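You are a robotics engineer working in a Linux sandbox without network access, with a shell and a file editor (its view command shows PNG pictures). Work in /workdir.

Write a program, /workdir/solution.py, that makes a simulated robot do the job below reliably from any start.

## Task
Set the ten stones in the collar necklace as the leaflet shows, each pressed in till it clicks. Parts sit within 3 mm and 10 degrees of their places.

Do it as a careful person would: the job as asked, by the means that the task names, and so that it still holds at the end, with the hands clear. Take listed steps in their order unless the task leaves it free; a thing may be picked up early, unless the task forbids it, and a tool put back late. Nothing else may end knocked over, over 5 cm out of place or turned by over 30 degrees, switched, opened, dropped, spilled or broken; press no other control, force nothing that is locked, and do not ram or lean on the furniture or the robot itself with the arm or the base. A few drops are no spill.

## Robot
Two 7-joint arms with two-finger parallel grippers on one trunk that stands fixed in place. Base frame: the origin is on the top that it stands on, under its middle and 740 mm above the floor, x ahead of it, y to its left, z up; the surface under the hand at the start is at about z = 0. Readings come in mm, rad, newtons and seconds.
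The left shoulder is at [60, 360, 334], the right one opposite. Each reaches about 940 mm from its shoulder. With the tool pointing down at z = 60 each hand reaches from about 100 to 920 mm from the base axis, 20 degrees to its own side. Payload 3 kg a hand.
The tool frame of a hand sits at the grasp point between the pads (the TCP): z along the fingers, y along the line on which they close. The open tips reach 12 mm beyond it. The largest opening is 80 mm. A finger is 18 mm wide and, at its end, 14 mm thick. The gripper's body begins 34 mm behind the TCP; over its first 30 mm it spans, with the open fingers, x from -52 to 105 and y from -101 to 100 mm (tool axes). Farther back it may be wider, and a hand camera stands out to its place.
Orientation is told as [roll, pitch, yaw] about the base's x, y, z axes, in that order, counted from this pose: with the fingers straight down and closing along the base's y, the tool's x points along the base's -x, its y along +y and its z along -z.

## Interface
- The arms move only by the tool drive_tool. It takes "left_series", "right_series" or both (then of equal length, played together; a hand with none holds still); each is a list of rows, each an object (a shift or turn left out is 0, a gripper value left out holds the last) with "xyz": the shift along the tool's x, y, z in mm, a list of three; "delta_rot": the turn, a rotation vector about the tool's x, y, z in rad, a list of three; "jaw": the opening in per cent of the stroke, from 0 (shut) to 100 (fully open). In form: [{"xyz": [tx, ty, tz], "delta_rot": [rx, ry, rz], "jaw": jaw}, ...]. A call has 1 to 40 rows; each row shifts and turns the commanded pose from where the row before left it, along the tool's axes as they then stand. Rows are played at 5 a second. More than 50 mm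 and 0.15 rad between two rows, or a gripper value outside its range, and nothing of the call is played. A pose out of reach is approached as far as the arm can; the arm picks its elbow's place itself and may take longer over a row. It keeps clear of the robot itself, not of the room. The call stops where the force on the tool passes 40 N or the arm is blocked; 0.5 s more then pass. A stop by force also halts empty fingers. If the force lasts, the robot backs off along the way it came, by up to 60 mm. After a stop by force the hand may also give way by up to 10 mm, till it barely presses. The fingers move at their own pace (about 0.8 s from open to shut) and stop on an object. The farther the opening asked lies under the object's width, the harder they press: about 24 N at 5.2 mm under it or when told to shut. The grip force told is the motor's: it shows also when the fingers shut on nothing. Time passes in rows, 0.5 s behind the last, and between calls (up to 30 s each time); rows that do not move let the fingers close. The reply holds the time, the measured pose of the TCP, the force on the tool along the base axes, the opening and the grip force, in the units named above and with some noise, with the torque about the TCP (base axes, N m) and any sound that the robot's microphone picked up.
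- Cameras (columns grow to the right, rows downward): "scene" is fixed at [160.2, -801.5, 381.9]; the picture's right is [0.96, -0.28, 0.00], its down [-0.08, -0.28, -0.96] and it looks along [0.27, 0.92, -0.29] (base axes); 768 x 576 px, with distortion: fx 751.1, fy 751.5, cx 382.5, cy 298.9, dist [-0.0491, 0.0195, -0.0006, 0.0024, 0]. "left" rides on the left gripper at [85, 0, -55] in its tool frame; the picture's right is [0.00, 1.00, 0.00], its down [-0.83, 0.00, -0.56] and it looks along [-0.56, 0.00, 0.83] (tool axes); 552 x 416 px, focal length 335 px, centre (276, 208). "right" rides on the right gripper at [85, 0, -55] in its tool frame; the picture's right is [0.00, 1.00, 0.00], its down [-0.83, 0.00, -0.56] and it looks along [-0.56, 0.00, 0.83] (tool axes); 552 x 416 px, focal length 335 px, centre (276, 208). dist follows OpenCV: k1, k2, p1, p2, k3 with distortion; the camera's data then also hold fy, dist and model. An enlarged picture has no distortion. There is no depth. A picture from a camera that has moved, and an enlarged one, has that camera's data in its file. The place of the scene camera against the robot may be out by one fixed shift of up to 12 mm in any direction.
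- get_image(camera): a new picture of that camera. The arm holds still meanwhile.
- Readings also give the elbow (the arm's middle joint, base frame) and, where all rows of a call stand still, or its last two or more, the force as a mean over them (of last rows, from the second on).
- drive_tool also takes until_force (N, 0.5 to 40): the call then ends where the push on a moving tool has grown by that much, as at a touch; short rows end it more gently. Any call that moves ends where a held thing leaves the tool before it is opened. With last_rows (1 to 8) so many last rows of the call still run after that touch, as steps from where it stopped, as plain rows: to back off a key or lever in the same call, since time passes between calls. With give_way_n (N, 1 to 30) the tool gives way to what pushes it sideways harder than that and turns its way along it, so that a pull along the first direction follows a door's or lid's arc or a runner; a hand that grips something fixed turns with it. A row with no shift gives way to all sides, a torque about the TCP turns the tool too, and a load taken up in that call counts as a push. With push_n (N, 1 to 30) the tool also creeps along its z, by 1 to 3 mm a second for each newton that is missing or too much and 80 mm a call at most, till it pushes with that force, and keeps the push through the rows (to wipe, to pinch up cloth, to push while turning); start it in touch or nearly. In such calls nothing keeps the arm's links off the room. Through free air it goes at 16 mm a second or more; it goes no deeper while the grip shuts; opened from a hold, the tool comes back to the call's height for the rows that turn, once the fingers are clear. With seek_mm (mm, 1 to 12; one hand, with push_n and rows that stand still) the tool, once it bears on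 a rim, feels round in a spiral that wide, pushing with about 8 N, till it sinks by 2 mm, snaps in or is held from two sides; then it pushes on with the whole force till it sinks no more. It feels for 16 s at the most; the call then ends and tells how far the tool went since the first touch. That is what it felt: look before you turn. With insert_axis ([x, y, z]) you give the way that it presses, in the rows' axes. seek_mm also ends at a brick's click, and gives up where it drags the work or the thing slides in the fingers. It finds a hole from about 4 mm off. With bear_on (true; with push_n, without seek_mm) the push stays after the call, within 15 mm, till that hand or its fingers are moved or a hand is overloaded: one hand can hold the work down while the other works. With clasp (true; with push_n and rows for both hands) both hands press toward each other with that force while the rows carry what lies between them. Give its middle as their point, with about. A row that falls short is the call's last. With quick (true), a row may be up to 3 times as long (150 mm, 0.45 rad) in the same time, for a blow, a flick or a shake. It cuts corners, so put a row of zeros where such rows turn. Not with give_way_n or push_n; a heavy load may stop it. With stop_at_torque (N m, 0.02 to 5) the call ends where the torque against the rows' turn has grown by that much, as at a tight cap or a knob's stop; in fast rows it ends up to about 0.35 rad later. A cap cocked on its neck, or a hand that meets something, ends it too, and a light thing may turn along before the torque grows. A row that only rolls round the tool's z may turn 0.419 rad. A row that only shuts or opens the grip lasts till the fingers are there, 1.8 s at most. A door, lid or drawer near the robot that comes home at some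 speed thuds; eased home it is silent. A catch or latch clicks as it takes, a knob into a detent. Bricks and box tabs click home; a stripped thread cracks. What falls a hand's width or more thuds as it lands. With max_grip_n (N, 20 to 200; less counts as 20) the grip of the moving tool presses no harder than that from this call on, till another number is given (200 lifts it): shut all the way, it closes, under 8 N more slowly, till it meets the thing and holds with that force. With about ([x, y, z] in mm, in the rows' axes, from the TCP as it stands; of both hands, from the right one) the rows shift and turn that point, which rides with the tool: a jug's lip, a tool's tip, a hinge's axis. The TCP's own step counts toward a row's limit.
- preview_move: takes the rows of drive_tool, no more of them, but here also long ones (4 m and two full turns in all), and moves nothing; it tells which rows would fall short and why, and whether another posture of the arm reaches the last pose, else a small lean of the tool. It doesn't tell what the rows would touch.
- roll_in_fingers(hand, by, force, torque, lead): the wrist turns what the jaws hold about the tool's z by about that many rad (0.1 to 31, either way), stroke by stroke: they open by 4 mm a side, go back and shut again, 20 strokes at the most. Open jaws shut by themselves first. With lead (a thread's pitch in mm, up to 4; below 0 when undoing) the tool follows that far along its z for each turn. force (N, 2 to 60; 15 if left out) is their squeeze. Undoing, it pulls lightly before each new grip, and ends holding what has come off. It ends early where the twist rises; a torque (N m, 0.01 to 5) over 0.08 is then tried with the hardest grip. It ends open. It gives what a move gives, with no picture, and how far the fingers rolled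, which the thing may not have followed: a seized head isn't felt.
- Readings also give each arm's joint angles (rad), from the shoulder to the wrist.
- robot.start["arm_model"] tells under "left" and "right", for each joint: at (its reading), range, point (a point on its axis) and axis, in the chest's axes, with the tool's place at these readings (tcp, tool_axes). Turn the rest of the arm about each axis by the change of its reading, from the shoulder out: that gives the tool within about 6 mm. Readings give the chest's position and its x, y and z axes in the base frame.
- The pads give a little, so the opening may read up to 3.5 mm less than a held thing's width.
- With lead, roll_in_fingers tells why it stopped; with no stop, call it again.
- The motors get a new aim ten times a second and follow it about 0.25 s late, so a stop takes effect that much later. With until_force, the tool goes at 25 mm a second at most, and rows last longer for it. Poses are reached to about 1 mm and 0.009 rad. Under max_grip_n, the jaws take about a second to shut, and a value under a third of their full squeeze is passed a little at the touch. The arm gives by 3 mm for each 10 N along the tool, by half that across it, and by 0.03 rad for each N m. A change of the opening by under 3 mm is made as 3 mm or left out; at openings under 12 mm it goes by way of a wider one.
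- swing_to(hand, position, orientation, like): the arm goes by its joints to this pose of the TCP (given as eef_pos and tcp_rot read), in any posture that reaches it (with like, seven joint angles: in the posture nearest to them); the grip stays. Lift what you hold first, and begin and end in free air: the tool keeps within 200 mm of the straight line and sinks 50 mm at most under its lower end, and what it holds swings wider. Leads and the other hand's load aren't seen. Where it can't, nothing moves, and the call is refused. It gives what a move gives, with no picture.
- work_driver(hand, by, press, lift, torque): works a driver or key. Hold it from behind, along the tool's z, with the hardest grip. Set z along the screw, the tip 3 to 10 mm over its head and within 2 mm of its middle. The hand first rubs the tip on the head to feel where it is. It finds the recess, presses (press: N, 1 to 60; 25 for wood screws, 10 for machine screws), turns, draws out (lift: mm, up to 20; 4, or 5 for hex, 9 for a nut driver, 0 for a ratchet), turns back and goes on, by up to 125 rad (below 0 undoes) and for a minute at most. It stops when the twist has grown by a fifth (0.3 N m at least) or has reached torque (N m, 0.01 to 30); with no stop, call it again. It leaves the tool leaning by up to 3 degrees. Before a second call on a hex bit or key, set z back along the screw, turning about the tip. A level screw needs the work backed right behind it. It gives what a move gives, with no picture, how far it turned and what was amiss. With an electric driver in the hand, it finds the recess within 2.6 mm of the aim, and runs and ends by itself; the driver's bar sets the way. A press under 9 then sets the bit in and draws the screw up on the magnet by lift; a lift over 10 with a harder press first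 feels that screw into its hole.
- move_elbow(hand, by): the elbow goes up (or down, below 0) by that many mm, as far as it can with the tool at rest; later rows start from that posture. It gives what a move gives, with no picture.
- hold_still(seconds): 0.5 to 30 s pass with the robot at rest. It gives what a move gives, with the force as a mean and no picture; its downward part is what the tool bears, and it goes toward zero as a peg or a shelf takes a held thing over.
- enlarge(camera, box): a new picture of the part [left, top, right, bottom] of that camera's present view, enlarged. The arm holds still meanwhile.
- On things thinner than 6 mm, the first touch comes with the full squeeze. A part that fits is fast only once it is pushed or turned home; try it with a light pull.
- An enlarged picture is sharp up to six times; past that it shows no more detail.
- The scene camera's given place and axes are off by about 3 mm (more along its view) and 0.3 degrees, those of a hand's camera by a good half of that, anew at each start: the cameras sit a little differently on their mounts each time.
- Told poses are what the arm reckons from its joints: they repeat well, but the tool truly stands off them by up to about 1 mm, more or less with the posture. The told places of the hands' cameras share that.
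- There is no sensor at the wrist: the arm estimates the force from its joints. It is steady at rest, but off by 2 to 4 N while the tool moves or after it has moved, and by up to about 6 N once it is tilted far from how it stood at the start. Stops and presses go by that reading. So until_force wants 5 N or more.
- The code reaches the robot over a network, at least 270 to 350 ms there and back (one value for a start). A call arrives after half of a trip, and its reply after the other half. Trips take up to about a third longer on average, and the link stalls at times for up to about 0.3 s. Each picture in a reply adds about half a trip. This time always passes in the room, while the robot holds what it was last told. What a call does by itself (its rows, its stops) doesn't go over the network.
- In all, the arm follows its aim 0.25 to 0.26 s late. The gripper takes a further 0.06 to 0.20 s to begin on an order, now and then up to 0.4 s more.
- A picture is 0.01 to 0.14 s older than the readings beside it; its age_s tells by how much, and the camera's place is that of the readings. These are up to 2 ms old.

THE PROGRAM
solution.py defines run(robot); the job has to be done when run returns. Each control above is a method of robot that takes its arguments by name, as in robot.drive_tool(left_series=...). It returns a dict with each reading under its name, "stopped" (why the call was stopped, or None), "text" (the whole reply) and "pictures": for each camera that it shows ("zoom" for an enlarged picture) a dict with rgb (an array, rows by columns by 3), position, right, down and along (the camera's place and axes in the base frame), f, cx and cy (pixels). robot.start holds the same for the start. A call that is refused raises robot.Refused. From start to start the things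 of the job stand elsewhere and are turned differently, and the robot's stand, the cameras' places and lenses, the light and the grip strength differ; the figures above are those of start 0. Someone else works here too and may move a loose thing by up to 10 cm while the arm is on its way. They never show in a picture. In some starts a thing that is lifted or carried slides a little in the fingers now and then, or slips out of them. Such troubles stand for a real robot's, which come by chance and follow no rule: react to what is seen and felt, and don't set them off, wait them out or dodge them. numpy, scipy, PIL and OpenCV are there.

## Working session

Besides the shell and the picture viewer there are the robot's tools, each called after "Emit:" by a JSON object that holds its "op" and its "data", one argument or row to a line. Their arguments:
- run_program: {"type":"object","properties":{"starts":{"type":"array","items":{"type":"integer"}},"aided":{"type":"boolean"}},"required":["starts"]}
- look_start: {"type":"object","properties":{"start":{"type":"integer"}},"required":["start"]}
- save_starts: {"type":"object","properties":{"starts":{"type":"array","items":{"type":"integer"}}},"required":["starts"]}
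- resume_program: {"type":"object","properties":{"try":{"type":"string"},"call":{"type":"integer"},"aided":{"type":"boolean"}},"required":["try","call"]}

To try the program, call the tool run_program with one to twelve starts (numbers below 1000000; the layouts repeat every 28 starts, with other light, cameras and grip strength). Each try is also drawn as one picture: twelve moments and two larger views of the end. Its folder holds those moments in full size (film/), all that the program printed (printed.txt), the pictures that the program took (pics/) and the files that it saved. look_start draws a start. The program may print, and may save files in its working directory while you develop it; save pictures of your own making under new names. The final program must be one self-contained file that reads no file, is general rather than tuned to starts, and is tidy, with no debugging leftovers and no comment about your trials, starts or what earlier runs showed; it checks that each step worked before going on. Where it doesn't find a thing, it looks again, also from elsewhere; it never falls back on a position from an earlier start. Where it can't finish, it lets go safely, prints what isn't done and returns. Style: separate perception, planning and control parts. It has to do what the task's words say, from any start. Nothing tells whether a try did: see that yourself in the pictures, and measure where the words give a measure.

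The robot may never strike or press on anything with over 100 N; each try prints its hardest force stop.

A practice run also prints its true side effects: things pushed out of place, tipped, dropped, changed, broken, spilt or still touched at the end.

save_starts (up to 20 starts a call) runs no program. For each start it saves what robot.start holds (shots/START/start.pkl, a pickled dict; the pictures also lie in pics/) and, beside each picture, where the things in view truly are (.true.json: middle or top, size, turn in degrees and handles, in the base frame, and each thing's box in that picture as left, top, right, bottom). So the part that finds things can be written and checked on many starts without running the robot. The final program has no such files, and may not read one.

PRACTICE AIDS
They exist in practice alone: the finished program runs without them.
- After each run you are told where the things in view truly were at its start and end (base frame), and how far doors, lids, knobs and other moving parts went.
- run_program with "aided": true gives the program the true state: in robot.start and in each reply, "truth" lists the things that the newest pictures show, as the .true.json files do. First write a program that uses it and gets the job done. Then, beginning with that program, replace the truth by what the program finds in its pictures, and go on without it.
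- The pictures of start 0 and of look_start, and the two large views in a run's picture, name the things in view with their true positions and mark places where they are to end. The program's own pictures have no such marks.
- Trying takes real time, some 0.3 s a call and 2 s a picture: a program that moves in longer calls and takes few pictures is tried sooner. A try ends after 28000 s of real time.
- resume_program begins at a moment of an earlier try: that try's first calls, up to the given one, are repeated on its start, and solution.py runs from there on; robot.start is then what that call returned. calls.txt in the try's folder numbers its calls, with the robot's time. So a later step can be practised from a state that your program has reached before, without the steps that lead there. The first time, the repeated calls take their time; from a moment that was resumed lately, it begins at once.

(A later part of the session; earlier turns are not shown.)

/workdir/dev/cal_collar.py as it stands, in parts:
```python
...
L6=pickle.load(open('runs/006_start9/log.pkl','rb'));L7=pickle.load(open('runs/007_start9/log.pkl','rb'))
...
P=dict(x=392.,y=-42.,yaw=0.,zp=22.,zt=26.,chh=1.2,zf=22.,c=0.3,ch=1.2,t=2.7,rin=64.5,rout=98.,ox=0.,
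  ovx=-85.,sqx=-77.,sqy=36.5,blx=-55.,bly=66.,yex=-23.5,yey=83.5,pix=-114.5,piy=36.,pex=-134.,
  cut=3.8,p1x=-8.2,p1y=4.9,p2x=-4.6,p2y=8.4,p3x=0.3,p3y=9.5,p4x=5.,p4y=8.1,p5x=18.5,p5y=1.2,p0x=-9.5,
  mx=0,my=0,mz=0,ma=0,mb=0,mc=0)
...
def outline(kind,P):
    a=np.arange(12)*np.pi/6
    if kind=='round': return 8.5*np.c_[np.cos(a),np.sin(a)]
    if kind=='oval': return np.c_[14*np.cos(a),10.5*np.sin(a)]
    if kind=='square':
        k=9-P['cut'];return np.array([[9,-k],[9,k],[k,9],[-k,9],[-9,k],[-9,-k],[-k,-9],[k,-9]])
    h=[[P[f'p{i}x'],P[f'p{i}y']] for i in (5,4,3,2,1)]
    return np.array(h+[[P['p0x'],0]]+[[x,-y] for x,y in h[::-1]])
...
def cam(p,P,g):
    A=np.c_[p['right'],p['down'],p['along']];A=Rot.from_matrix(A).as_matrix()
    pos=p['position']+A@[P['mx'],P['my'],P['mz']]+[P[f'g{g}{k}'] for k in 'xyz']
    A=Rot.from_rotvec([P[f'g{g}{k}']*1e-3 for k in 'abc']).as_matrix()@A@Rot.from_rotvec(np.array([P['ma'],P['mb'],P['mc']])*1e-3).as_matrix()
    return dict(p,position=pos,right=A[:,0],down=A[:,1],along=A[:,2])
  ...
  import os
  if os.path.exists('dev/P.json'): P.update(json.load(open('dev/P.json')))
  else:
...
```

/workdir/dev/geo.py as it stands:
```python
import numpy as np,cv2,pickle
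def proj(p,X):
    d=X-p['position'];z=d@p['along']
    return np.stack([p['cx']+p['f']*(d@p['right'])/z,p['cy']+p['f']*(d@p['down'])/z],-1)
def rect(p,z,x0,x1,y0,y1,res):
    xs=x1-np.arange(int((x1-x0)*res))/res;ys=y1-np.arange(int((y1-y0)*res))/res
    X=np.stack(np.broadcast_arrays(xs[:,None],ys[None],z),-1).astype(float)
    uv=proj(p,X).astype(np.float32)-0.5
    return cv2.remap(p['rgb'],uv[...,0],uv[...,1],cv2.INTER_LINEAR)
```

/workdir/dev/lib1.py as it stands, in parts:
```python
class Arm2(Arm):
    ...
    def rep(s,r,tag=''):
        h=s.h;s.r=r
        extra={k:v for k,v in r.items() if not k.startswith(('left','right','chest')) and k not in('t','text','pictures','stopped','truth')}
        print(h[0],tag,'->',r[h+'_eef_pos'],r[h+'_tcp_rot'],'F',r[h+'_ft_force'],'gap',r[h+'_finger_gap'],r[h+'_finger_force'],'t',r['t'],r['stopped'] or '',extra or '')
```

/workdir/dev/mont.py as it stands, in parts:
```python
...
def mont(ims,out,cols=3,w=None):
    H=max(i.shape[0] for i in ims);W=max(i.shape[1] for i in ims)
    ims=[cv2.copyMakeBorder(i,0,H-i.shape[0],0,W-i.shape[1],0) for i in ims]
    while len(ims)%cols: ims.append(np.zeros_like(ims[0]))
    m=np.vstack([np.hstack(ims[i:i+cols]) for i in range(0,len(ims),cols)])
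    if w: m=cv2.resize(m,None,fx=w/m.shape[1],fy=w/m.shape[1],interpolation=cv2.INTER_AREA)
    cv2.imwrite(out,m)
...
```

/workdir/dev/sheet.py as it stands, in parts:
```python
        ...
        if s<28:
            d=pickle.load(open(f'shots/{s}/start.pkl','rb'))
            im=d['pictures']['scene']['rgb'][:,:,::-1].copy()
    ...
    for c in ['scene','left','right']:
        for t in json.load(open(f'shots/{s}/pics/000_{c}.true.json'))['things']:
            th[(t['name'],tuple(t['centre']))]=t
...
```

Emit:
{"op": "run_program", "data": {
  "starts": [9]
}}

```text
start 9: the program ran to its end; ended at 65 s after 53 calls; force stops 0; side effects: none; picture: runs/008_start9/film.png
truly, at the start (base frame, mm): oval stone middle [100.0, -197.0, 8.0], turned 122.0 degrees; pear stone middle [332.0, 132.0, 8.0], turned -14.0 degrees; square stone middle [412.0, 294.0, 8.0], turned -162.0 degrees; round stone middle [371.0, -244.0, 8.0], turned 179.0 degrees; round stone middle [516.0, 220.0, 8.0], turned -73.0 degrees; round stone middle [184.0, -173.0, 8.0], turned -124.0 degrees; square stone middle [305.0, -227.0, 8.0], turned -113.0 degrees; round stone middle [312.0, 173.0, 8.0], turned -96.0 degrees; round stone middle [377.0, -291.0, 8.0], turned 126.0 degrees; round stone middle [455.0, 209.0, 8.0], turned -25.0 degrees; sealed paste carton middle [690.0, 360.0, 45.0], turned -86.0 degrees; leaflet middle [636.0, -82.0, 133.0], turned -95.0 degrees; end loop middle [425.0, -656.0, 16.0], turned -90.0 degrees
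truly, at the end (base frame, mm): oval stone middle [100.0, -197.0, 8.0], turned 122.0 degrees; pear stone middle [261.0, -40.0, 31.0], turned -90.0 degrees; round stone middle [371.0, -244.0, 8.0], turned 179.0 degrees; round stone middle [516.0, 220.0, 8.0], turned -73.0 degrees; round stone middle [184.0, -173.0, 8.0], turned -124.0 degrees; square stone middle [305.0, -227.0, 8.0], turned -113.0 degrees; round stone middle [337.0, 26.0, 31.0], turned -100.0 degrees; round stone middle [377.0, -291.0, 8.0], turned 126.0 degrees; round stone middle [455.0, 209.0, 8.0], turned -25.0 degrees; leaflet middle [636.0, -82.0, 133.0], turned -95.0 degrees; end loop middle [425.0, -656.0, 16.0], turned -90.0 degrees
] -> [259.9, -40.3, 41.9] [0.003, 0.0, 0.002] F [0.6, 0.1, -1.1] gap 27.6 0.1 t 42.0  
l [259.5 -40.   75. ] -> [259.8, -40.2, 75.1] [0.003, 0.0, 0.002] F [0.5, 1.1, -1.6] gap 27.6 0.1 t 43.1  
l [312 173  80] -> [312.2, 173.3, 79.4] [-0.003, 0.0, -0.002] F [2.1, -0.6, -2.1] gap 31.7 0.0 t 46.0  
l [312 173  18] -> [312.5, 172.5, 18.1] [0.0, 0.0, 0.0] F [1.9, 1.6, -0.9] gap 31.7 0.0 t 47.5  
l [312 173  18] -> [312.5, 172.5, 17.9] [0.0, -0.002, 0.0] F [2.1, 1.4, -1.0] gap 15.6 33.9 t 49.8  
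l [312 173  60] -> [312.6, 172.4, 60.1] [0.0, -0.002, 0.0] F [1.3, 0.0, -2.2] gap 15.6 34.1 t 50.9  
l [339.4  27.4  60. ] -> [338.9, 27.1, 59.5] [0.002, 0.0, 0.0] F [0.1, 1.7, -1.6] gap 15.6 33.8 t 53.4  
l [339.4  27.4  52. ] -> [339.7, 26.8, 52.3] [0.0, -0.002, 0.0] F [-0.3, 0.8, -0.9] gap 15.6 34.3 t 54.4  
l [339.4  27.4  30. ] -> [338.3, 26.3, 39.5] [0.0, -0.002, 0.0] F [-2.8, -0.4, -0.9] gap 15.4 34.1 t 59.4 stopped in row 15 (left hand): the force on the tool changed by as much as was asked; the commanded pose now lies on the row's line, as far along as the tool got {'heard': 'snap', 'stopped in row 15 (left hand)': "the force on the tool changed by as much as was asked; the commanded pose now lies on the row's line, as far along as the tool got"}
t: 59.4
left_eef_pos: [338.3, 26.3, 39.5]
left_tcp_rot: [0.0, -0.002, 0.0]
left_ft_force: [-2.8, -0.4, -0.9]
left_wrist_torque: [0.08, 0.04, 0.04]
left_finger_gap: 15.4
left_finger_force: 34.1
left_joint angles: [0.836, 0.342, 0.03, 2.583, -0.049, 0.215, 0.913]
left_elbow: [181.2, 222.1, 604.0]
right_eef_pos: [567.6, -399.8, 321.3]
right_tcp_rot: [0.0, 0.0, 0.003]
right_ft_force: [0.1, 1.5, -1.0]
right_wrist_torque: [-0.07, -0.02, -0.02]
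right_finger_gap: 79.9
right_finger_force: 0.1
right_joint angles: [-0.082, -0.101, 0.003, 2.218, 0.0, 1.026, -0.082]
right_elbow: [109.9, -364.1, 657.0]
left joints allow a turn about the tool's z of: [5.411, -2.094]
chest position: [0.0, 0.2, 334.0]
chest axes: [[1.0, 0.0, 0.0], [0.0, 1.0, 0.0], [0.0, 0.0, 1.0]]
heard: snap
stopped in row 15 (left hand): the force on the tool changed by as much as was asked; the commanded pose now lies on the row's line, as far along as the tool got
l  -> [338.3, 26.4, 39.5] [0.0, -0.002, -0.002] F [-3.6, -2.3, -0.5] gap 15.4 33.8 t 60.6  
l [338.3  26.3  39.5] -> [339.3, 27.4, 39.5] [0.0, -0.002, 0.0] F [-0.5, -0.2, -1.3] gap 26.6 0.1 t 63.1  
l [339.4  27.4  75. ] -> [340.6, 28.5, 74.8] [0.0, -0.002, 0.002] F [1.1, 1.5, -0.6] gap 26.6 0.0 t 64.2
```

```bash
cd /workdir && grep -v '^right\|^chest\|elbow\|joint ang' runs/008_start9/printed.txt | cut -c1-260; python3 -c "
import sys;sys.path.insert(0,'dev')
from geo import *;from mont import *
L=pickle.load(open('runs/008_start9/log.pkl','rb'))
mont([p['rgb'][:,:,::-1] for t,p,r in L if t[-1]=='z' or t in('hover','open')][:12],'dev/a.png',4,2000)
"
```

```text
l [400 200 330] -> [399.6, 200.0, 329.5] [0.0, -0.005, 0.0] F [1.3, 1.6, -0.7] gap 79.9 0.2 t 1.9  
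l [331.3 129.1  80. ] -> [331.3, 129.3, 79.9] [0.0, 0.0, 1.325] F [1.5, 1.4, 0.5] gap 36.0 0.1 t 5.4  
l [331.3 129.1  18. ] -> [331.9, 128.7, 18.0] [0.0, 0.0, 1.323] F [1.2, -0.1, -0.5] gap 36.0 0.0 t 7.0  
l [331.3 129.1  18. ] -> [331.7, 128.8, 18.1] [-0.002, 0.0, 1.323] F [1.0, 0.0, -0.3] gap 17.8 34.1 t 9.8  
l [331.3 129.1  60. ] -> [331.6, 128.8, 60.2] [-0.002, 0.0, 1.325] F [2.0, 0.5, -2.8] gap 17.8 34.0 t 11.9  
l [259.5 -40.   60. ] -> [259.4, -41.1, 59.7] [-0.004, -0.002, 0.0] F [1.4, 0.2, -1.6] gap 17.8 34.0 t 15.6  
l [259.5 -40.   52. ] -> [259.7, -40.4, 52.2] [-0.004, -0.002, 0.002] F [0.8, -0.4, -1.1] gap 17.5 34.3 t 16.6  
l [259.5 -40.   47. ] -> [259.8, -40.7, 46.9] [-0.004, -0.002, 0.002] F [1.4, -0.3, -0.5] gap 17.5 34.2 t 18.9  
l [259.5 -40.   45.8] -> [259.8, -40.5, 46.1] [-0.004, -0.002, 0.002] F [1.4, -0.1, -0.6] gap 17.5 34.0 t 20.2  
l [259.5 -40.   44.6] -> [259.9, -40.6, 44.9] [-0.004, -0.002, 0.002] F [1.0, 0.3, -0.6] gap 17.5 33.8 t 21.6  
l [259.5 -40.   43.4] -> [259.3, -40.2, 43.6] [-0.002, 0.0, 0.002] F [-1.3, 0.9, -0.5] gap 17.8 34.1 t 23.0  
l [259.5 -40.   42.2] -> [259.4, -40.2, 42.6] [-0.004, -0.002, 0.002] F [0.5, 0.1, 0.2] gap 17.5 33.9 t 24.4  
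l [259.5 -40.   41. ] -> [259.5, -40.3, 42.3] [-0.004, -0.002, 0.002] F [-0.5, 1.4, 2.7] gap 17.5 34.7 t 25.8  
l [259.5 -40.   39.8] -> [259.4, -40.4, 42.3] [-0.004, -0.002, 0.002] F [-0.9, 1.9, 5.3] gap 17.5 34.1 t 27.2  
l [259.5 -40.   38.6] -> [259.4, -40.5, 42.2] [-0.004, -0.002, 0.002] F [-1.2, 2.8, 7.9] gap 17.5 33.5 t 28.6  
l [259.5 -40.   37.4] -> [259.4, -40.5, 42.1] [-0.004, -0.003, 0.002] F [-2.2, 4.7, 13.2] gap 17.5 34.1 t 29.9  
l [259.5 -40.   36.2] -> [258.8, -40.3, 41.0] [0.002, -0.002, 0.002] F [-4.7, 4.8, 13.9] gap 17.5 33.8 t 31.3  {'heard': 'snap'}
l [259.5 -40.   35. ] -> [258.8, -40.3, 41.0] [0.002, -0.002, 0.002] F [-5.3, 5.6, 16.5] gap 17.5 34.5 t 32.7  
l [259.5 -40.   33.8] -> [258.8, -40.3, 41.0] [0.002, -0.002, 0.002] F [-5.5, 6.5, 19.2] gap 17.5 34.1 t 34.1  
l [259.5 -40.   32.6] -> [258.8, -40.3, 41.0] [0.0, -0.002, 0.002] F [-6.0, 7.4, 22.1] gap 17.5 34.2 t 35.5  
l [259.5 -40.   31.4] -> [258.8, -40.4, 40.9] [0.005, -0.002, 0.002] F [-7.2, 9.2, 27.6] gap 17.5 34.1 t 36.9  
l [259.5 -40.   30.2] -> [258.8, -40.4, 40.9] [0.003, -0.002, 0.002] F [-7.4, 9.8, 30.3] gap 17.5 33.6 t 38.3  
t: 38.3
left_eef_pos: [258.8, -40.4, 40.9]
left_tcp_rot: [0.003, -0.002, 0.002]
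left_ft_force: [-7.4, 9.8, 30.3]
left_mean force: [-7.55, 9.97, 30.37]
left_wrist_torque: [0.23, 0.31, 0.06]
left_finger_gap: 17.5
left_finger_force: 33.6
left joints allow a turn about the tool's z of: [5.585, -1.745]
l [259.5 -40.   42. ] -> [258.8, -40.4, 40.9] [0.003, 0.0, 0.002] F [-1.9, -0.7, -2.2] gap 17.5 33.7 t 40.2  
l [259.5 -40.   42. ] -> [259.9, -40.3, 41.9] [0.003, 0.0, 0.002] F [0.6, 0.1, -1.1] gap 27.6 0.1 t 42.0  
l [259.5 -40.   75. ] -> [259.8, -40.2, 75.1] [0.003, 0.0, 0.002] F [0.5, 1.1, -1.6] gap 27.6 0.1 t 43.1  
l [312 173  80] -> [312.2, 173.3, 79.4] [-0.003, 0.0, -0.002] F [2.1, -0.6, -2.1] gap 31.7 0.0 t 46.0  
l [312 173  18] -> [312.5, 172.5, 18.1] [0.0, 0.0, 0.0] F [1.9, 1.6, -0.9] gap 31.7 0.0 t 47.5  
l [312 173  18] -> [312.5, 172.5, 17.9] [0.0, -0.002, 0.0] F [2.1, 1.4, -1.0] gap 15.6 33.9 t 49.8  
l [312 173  60] -> [312.6, 172.4, 60.1] [0.0, -0.002, 0.0] F [1.3, 0.0, -2.2] gap 15.6 34.1 t 50.9  
l [339.4  27.4  60. ] -> [338.9, 27.1, 59.5] [0.002, 0.0, 0.0] F [0.1, 1.7, -1.6] gap 15.6 33.8 t 53.4  
l [339.4  27.4  52. ] -> [339.7, 26.8, 52.3] [0.0, -0.002, 0.0] F [-0.3, 0.8, -0.9] gap 15.6 34.3 t 54.4  
l [339.4  27.4  30. ] -> [338.3, 26.3, 39.5] [0.0, -0.002, 0.0] F [-2.8, -0.4, -0.9] gap 15.4 34.1 t 59.4 stopped in row 15 (left hand): the force on the tool changed by as much as was asked; the commanded pose now lies on the row's line, as far along as the t
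t: 59.4
left_eef_pos: [338.3, 26.3, 39.5]
left_tcp_rot: [0.0, -0.002, 0.0]
left_ft_force: [-2.8, -0.4, -0.9]
left_wrist_torque: [0.08, 0.04, 0.04]
left_finger_gap: 15.4
left_finger_force: 34.1
left joints allow a turn about the tool's z of: [5.411, -2.094]
heard: snap
stopped in row 15 (left hand): the force on the tool changed by as much as was asked; the commanded pose now lies on the row's line, as far along as the tool got
l  -> [338.3, 26.4, 39.5] [0.0, -0.002, -0.002] F [-3.6, -2.3, -0.5] gap 15.4 33.8 t 60.6  
l [338.3  26.3  39.5] -> [339.3, 27.4, 39.5] [0.0, -0.002, 0.0] F [-0.5, -0.2, -1.3] gap 26.6 0.1 t 63.1  
l [339.4  27.4  75. ] -> [340.6, 28.5, 74.8] [0.0, -0.002, 0.002] F [1.1, 1.5, -0.6] gap 26.6 0.0 t 64.2  
```

View /workdir/dev/a.png

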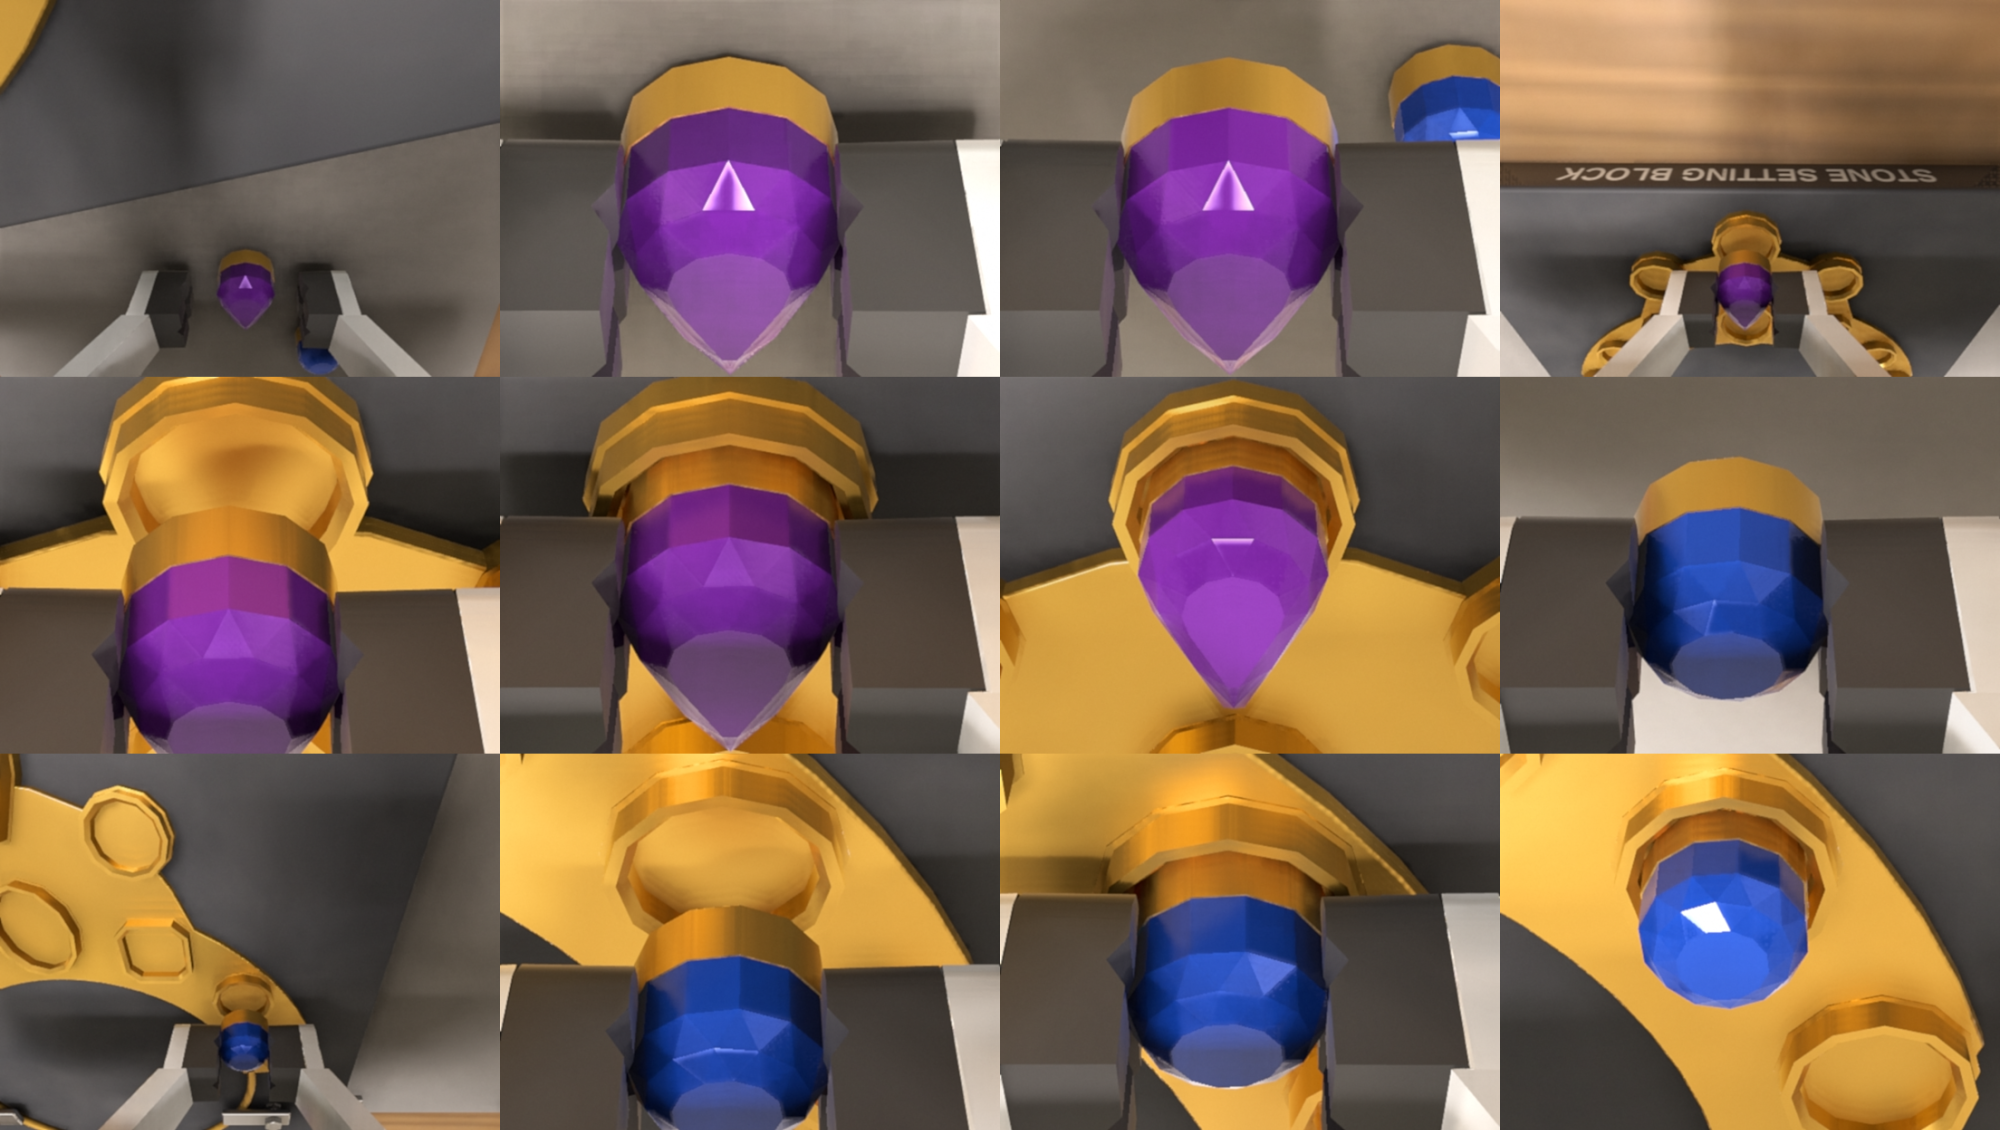

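```bash
cd /workdir && cat > dev/m2.py <<'E'
import sys;sys.path.insert(0,'dev')
from cal_collar import *
P.update(json.load(open('dev/P.json')))
for k in 'xyzabc': P['g99'+k]=0
L5=pickle.load(open('runs/005_start9/log.pkl','rb'))
ims=[]
for p in (L5[0][1],[p for t,p,r in L6 if t=='v-1.57'][0]):
  c=cam(p,P,99)
  x0,x1,y0,y1,res=216,516,-200,120,3
  out=rect(c,21,x0,x1,y0,y1,res)[:,:,::-1].copy()
  for x in range(216,517,20):
    v=int((x1-x)*res);cv2.putText(out,str(x-396),(0,v+4),0,0.45,(0,255,255))
    for y in range(-200,121,20):
        u=int((y1-y)*res);cv2.circle(out,(u,v),1,(255,255,0),-1)
  for y in range(-200,121,20): cv2.putText(out,str(y+40),(int((y1-y)*res)-12,12),0,0.45,(0,255,255))
  ims.append(out)
mont(ims,'dev/a.png',2)
# stones
from scipy.spatial import ConvexHull
def verts(kind,q):
    o=outline(kind,dict(P,cut=3.,p1x=-8.23,p1y=4.75,p2x=-4.75,p2y=8.23,p3x=0,p3y=9.5,p4x=4.75,p4y=8.23,p5x=18.5,p5y=1.2,p0x=-9.5))
    z1,z2,z3,z4,s3,s4,px=q
    c=np.array([px if kind=='pear' else 0,0]);m=(o+np.roll(o,1,0))/2
    f=lambda a,z:np.c_[a,np.full(len(a),z)]
    return np.vstack([f(o,z1),f(o,z2),f(c+(m-c)*s3,z3),f(c+(o-c)*s4,z4)])
D=np.c_[np.cos(np.arange(72)*np.pi/36),np.sin(np.arange(72)*np.pi/36)]
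obs=[]
for t,p,r in L7[15:]:
    k='pear' if 'pear' in t else 'round' if 'rnd' in t else 'square'
    im=p['rgb'].astype(float)+5;R,G,B=im.transpose(2,0,1)
    m={'pear':(B/G>1.15),'round':B/R>1.2,'square':G/R>1.15}[k].astype(np.uint8)
    m=cv2.morphologyEx(m,cv2.MORPH_OPEN,np.ones((3,3)))
    c=max(cv2.findContours(m,0,1)[0],key=cv2.contourArea)[:,0]+.5
    if c.min()<2: continue
    obs.append((k,cam(p,P,99),(c@D.T).max(0)+.5))
ks=['pear','round','square']
def res(x):
    out=[]
    for k,c,h in obs:
        i=7+4*ks.index(k);X=Rot.from_euler('z',x[i+2]).apply(verts(k,x[:7]))+[x[i],x[i+1],x[i+3]]
        out.append(((proj(c,X)@D.T).max(0)-h)*135/c['f'])
    return np.concatenate(out+[[(x[3]-16)*100]])
s=least_squares(res,[5.5,11,14,16,.85,.52,2,331,128,1.33,1,312,173,-1.68,1,412,294,-2.83,1],loss='soft_l1',f_scale=.1)
print(s.x.round(2),np.median(abs(s.fun)))
E
python3 dev/m2.py
```

```text
[ 6.8400e+00  1.1350e+01  1.3790e+01  1.6000e+01  8.6000e-01  3.7000e-01
  3.8100e+00  3.3161e+02  1.2741e+02  1.3200e+00  1.0500e+00  3.1325e+02
  1.7319e+02 -1.6800e+00  9.6000e-01  4.1316e+02  2.9437e+02 -2.8200e+00
  1.1100e+00] 0.115304432717805
```

View /workdir/dev/a.png

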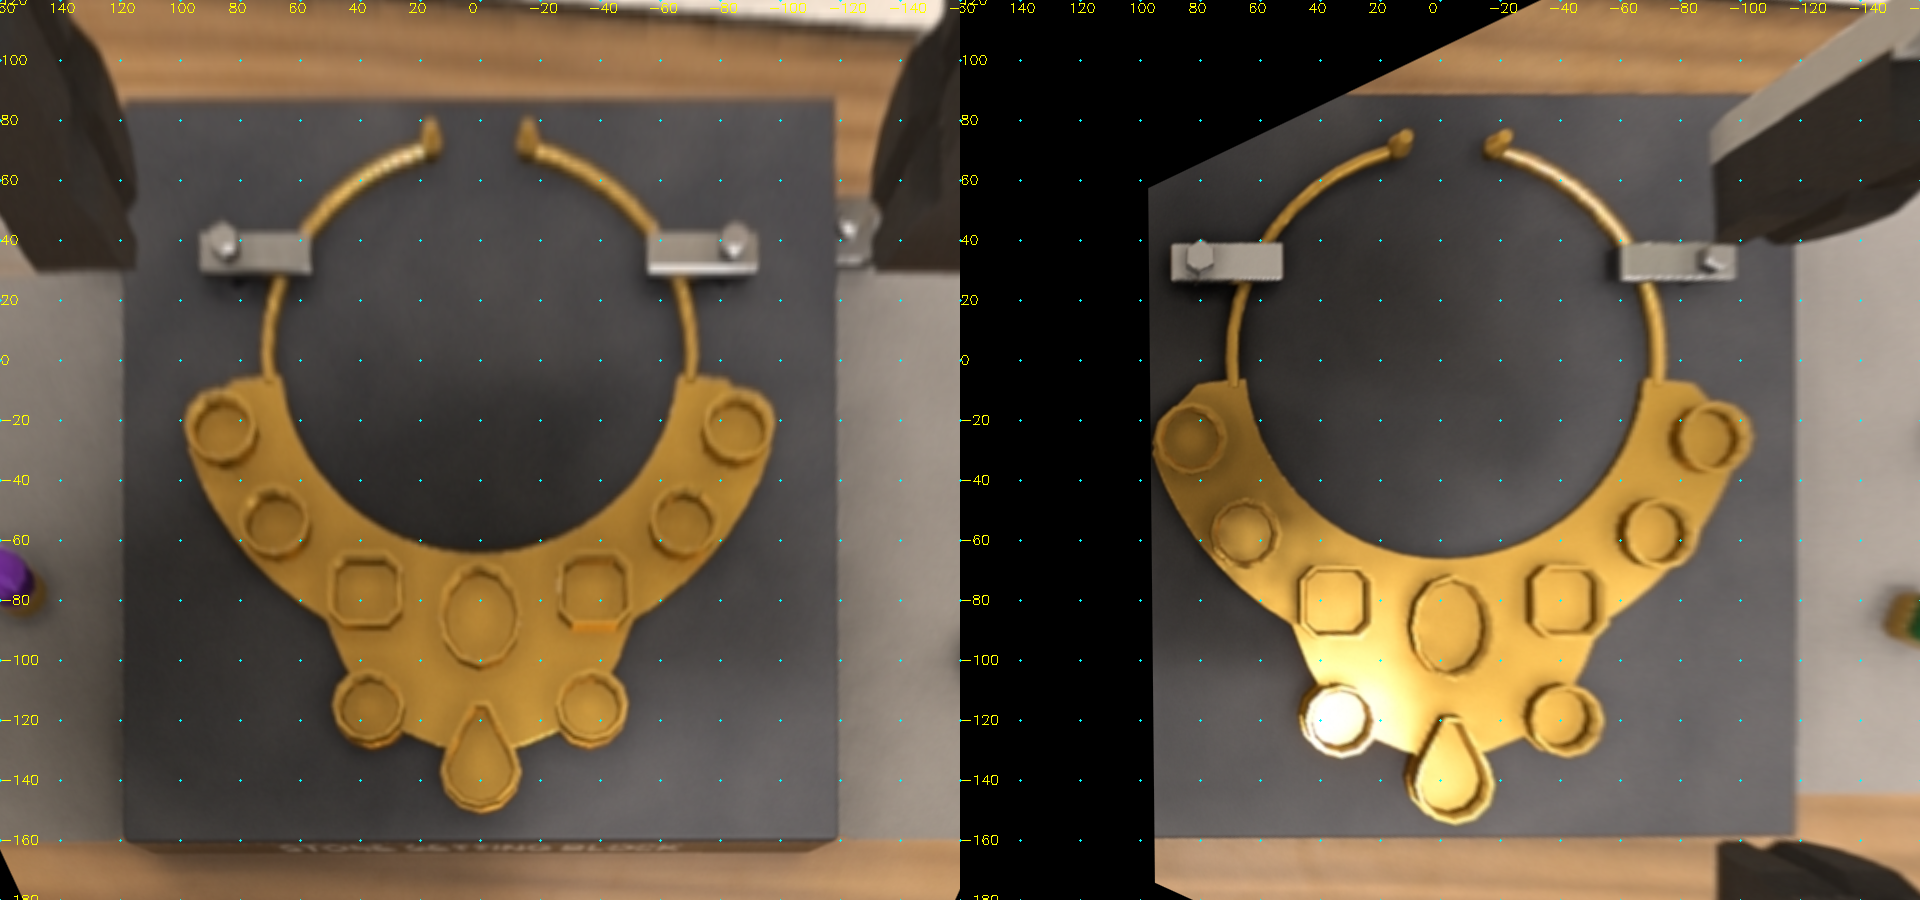

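```bash
cd /workdir && cat > dev/col.py <<'E'
import pickle,json,numpy as np,cv2
can=np.full((900,1200,3),255,np.uint8);tiles=[]
def xy(c):
    l=np.log(np.asarray(c,float)+8);return l[...,0]-l[...,1],l[...,2]-l[...,1]
def put(c,r,col):
    a,b=xy(c);cv2.circle(can,(int(600+a*250),int(400-b*220)),r,tuple(int(v) for v in col[::-1]),-1)
rng=np.random.default_rng(0)
st=[]
for s in range(28):
    d=pickle.load(open(f'shots/{s}/start.pkl','rb'))
    for c in ['scene','left','right']:
        im=cv2.GaussianBlur(d['pictures'][c]['rgb'],(0,0),1)
        for k in range(300):
            p=im[rng.integers(im.shape[0]),rng.integers(im.shape[1])];put(p,1,p*0.7)
        for t in json.load(open(f'shots/{s}/pics/000_{c}.true.json'))['things']:
            if 'stone' in t['name']:
                l,tp,r,b=t['box'];u,v=(l+r)//2,(tp+b)//2
                if 5<u<im.shape[1]-5 and 5<v<im.shape[0]-5:
                    st.append(np.median(im[v-3:v+3,u-3:u+3].reshape(-1,3),0))
for p in st: put(p,4,p)
for i in range(-2,3):
    cv2.line(can,(600+i*250,0),(600+i*250,900),(200,200,200));cv2.line(can,(0,400-i*220),(1200,400-i*220),(200,200,200))
cv2.imwrite('dev/a.png',can)
E
python3 dev/col.py
```

```text
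Traceback (most recent call last):
  File "/workdir/dev/col.py", line 17, in <module>
    l,tp,r,b=t['box'];u,v=(l+r)//2,(tp+b)//2
             ~^^^^^^^
KeyError: 'box'
```

View /workdir/dev/a.png

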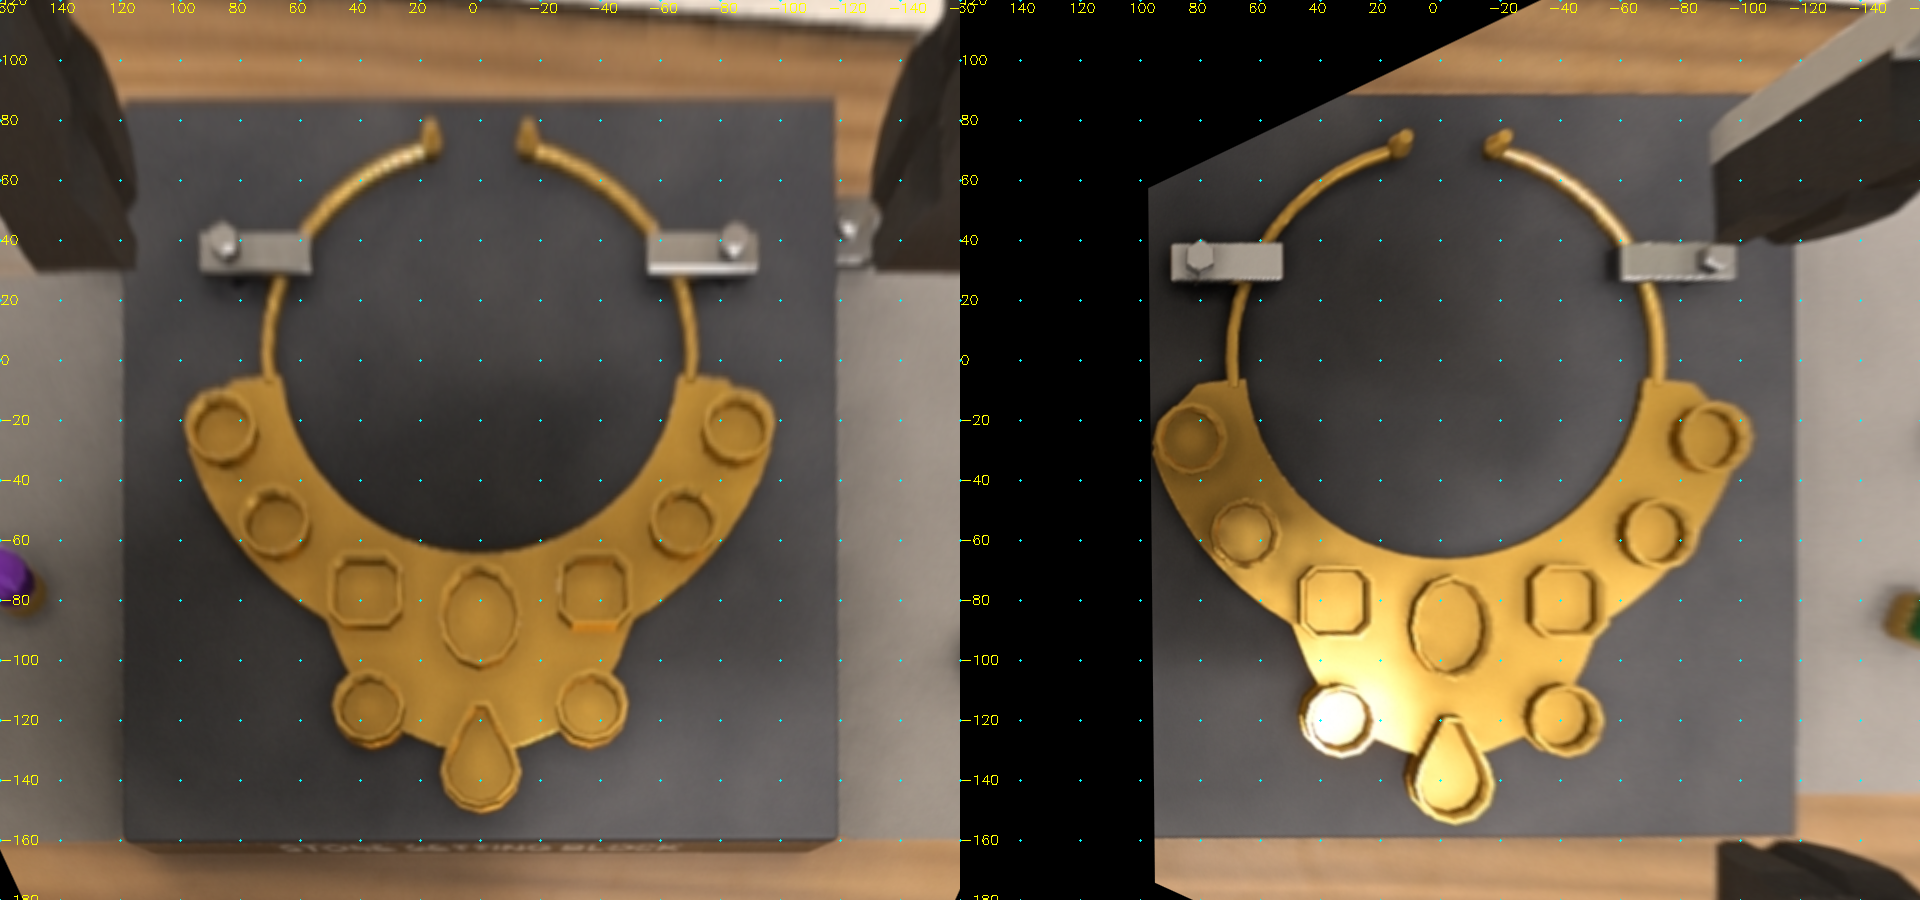

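```bash
cd /workdir && sed -i "s/if 'stone' in t\['name'\]:/if 'stone' in t['name'] and 'box' in t:/" dev/col.py && python3 dev/col.py && echo ok
```

```text
ok
```

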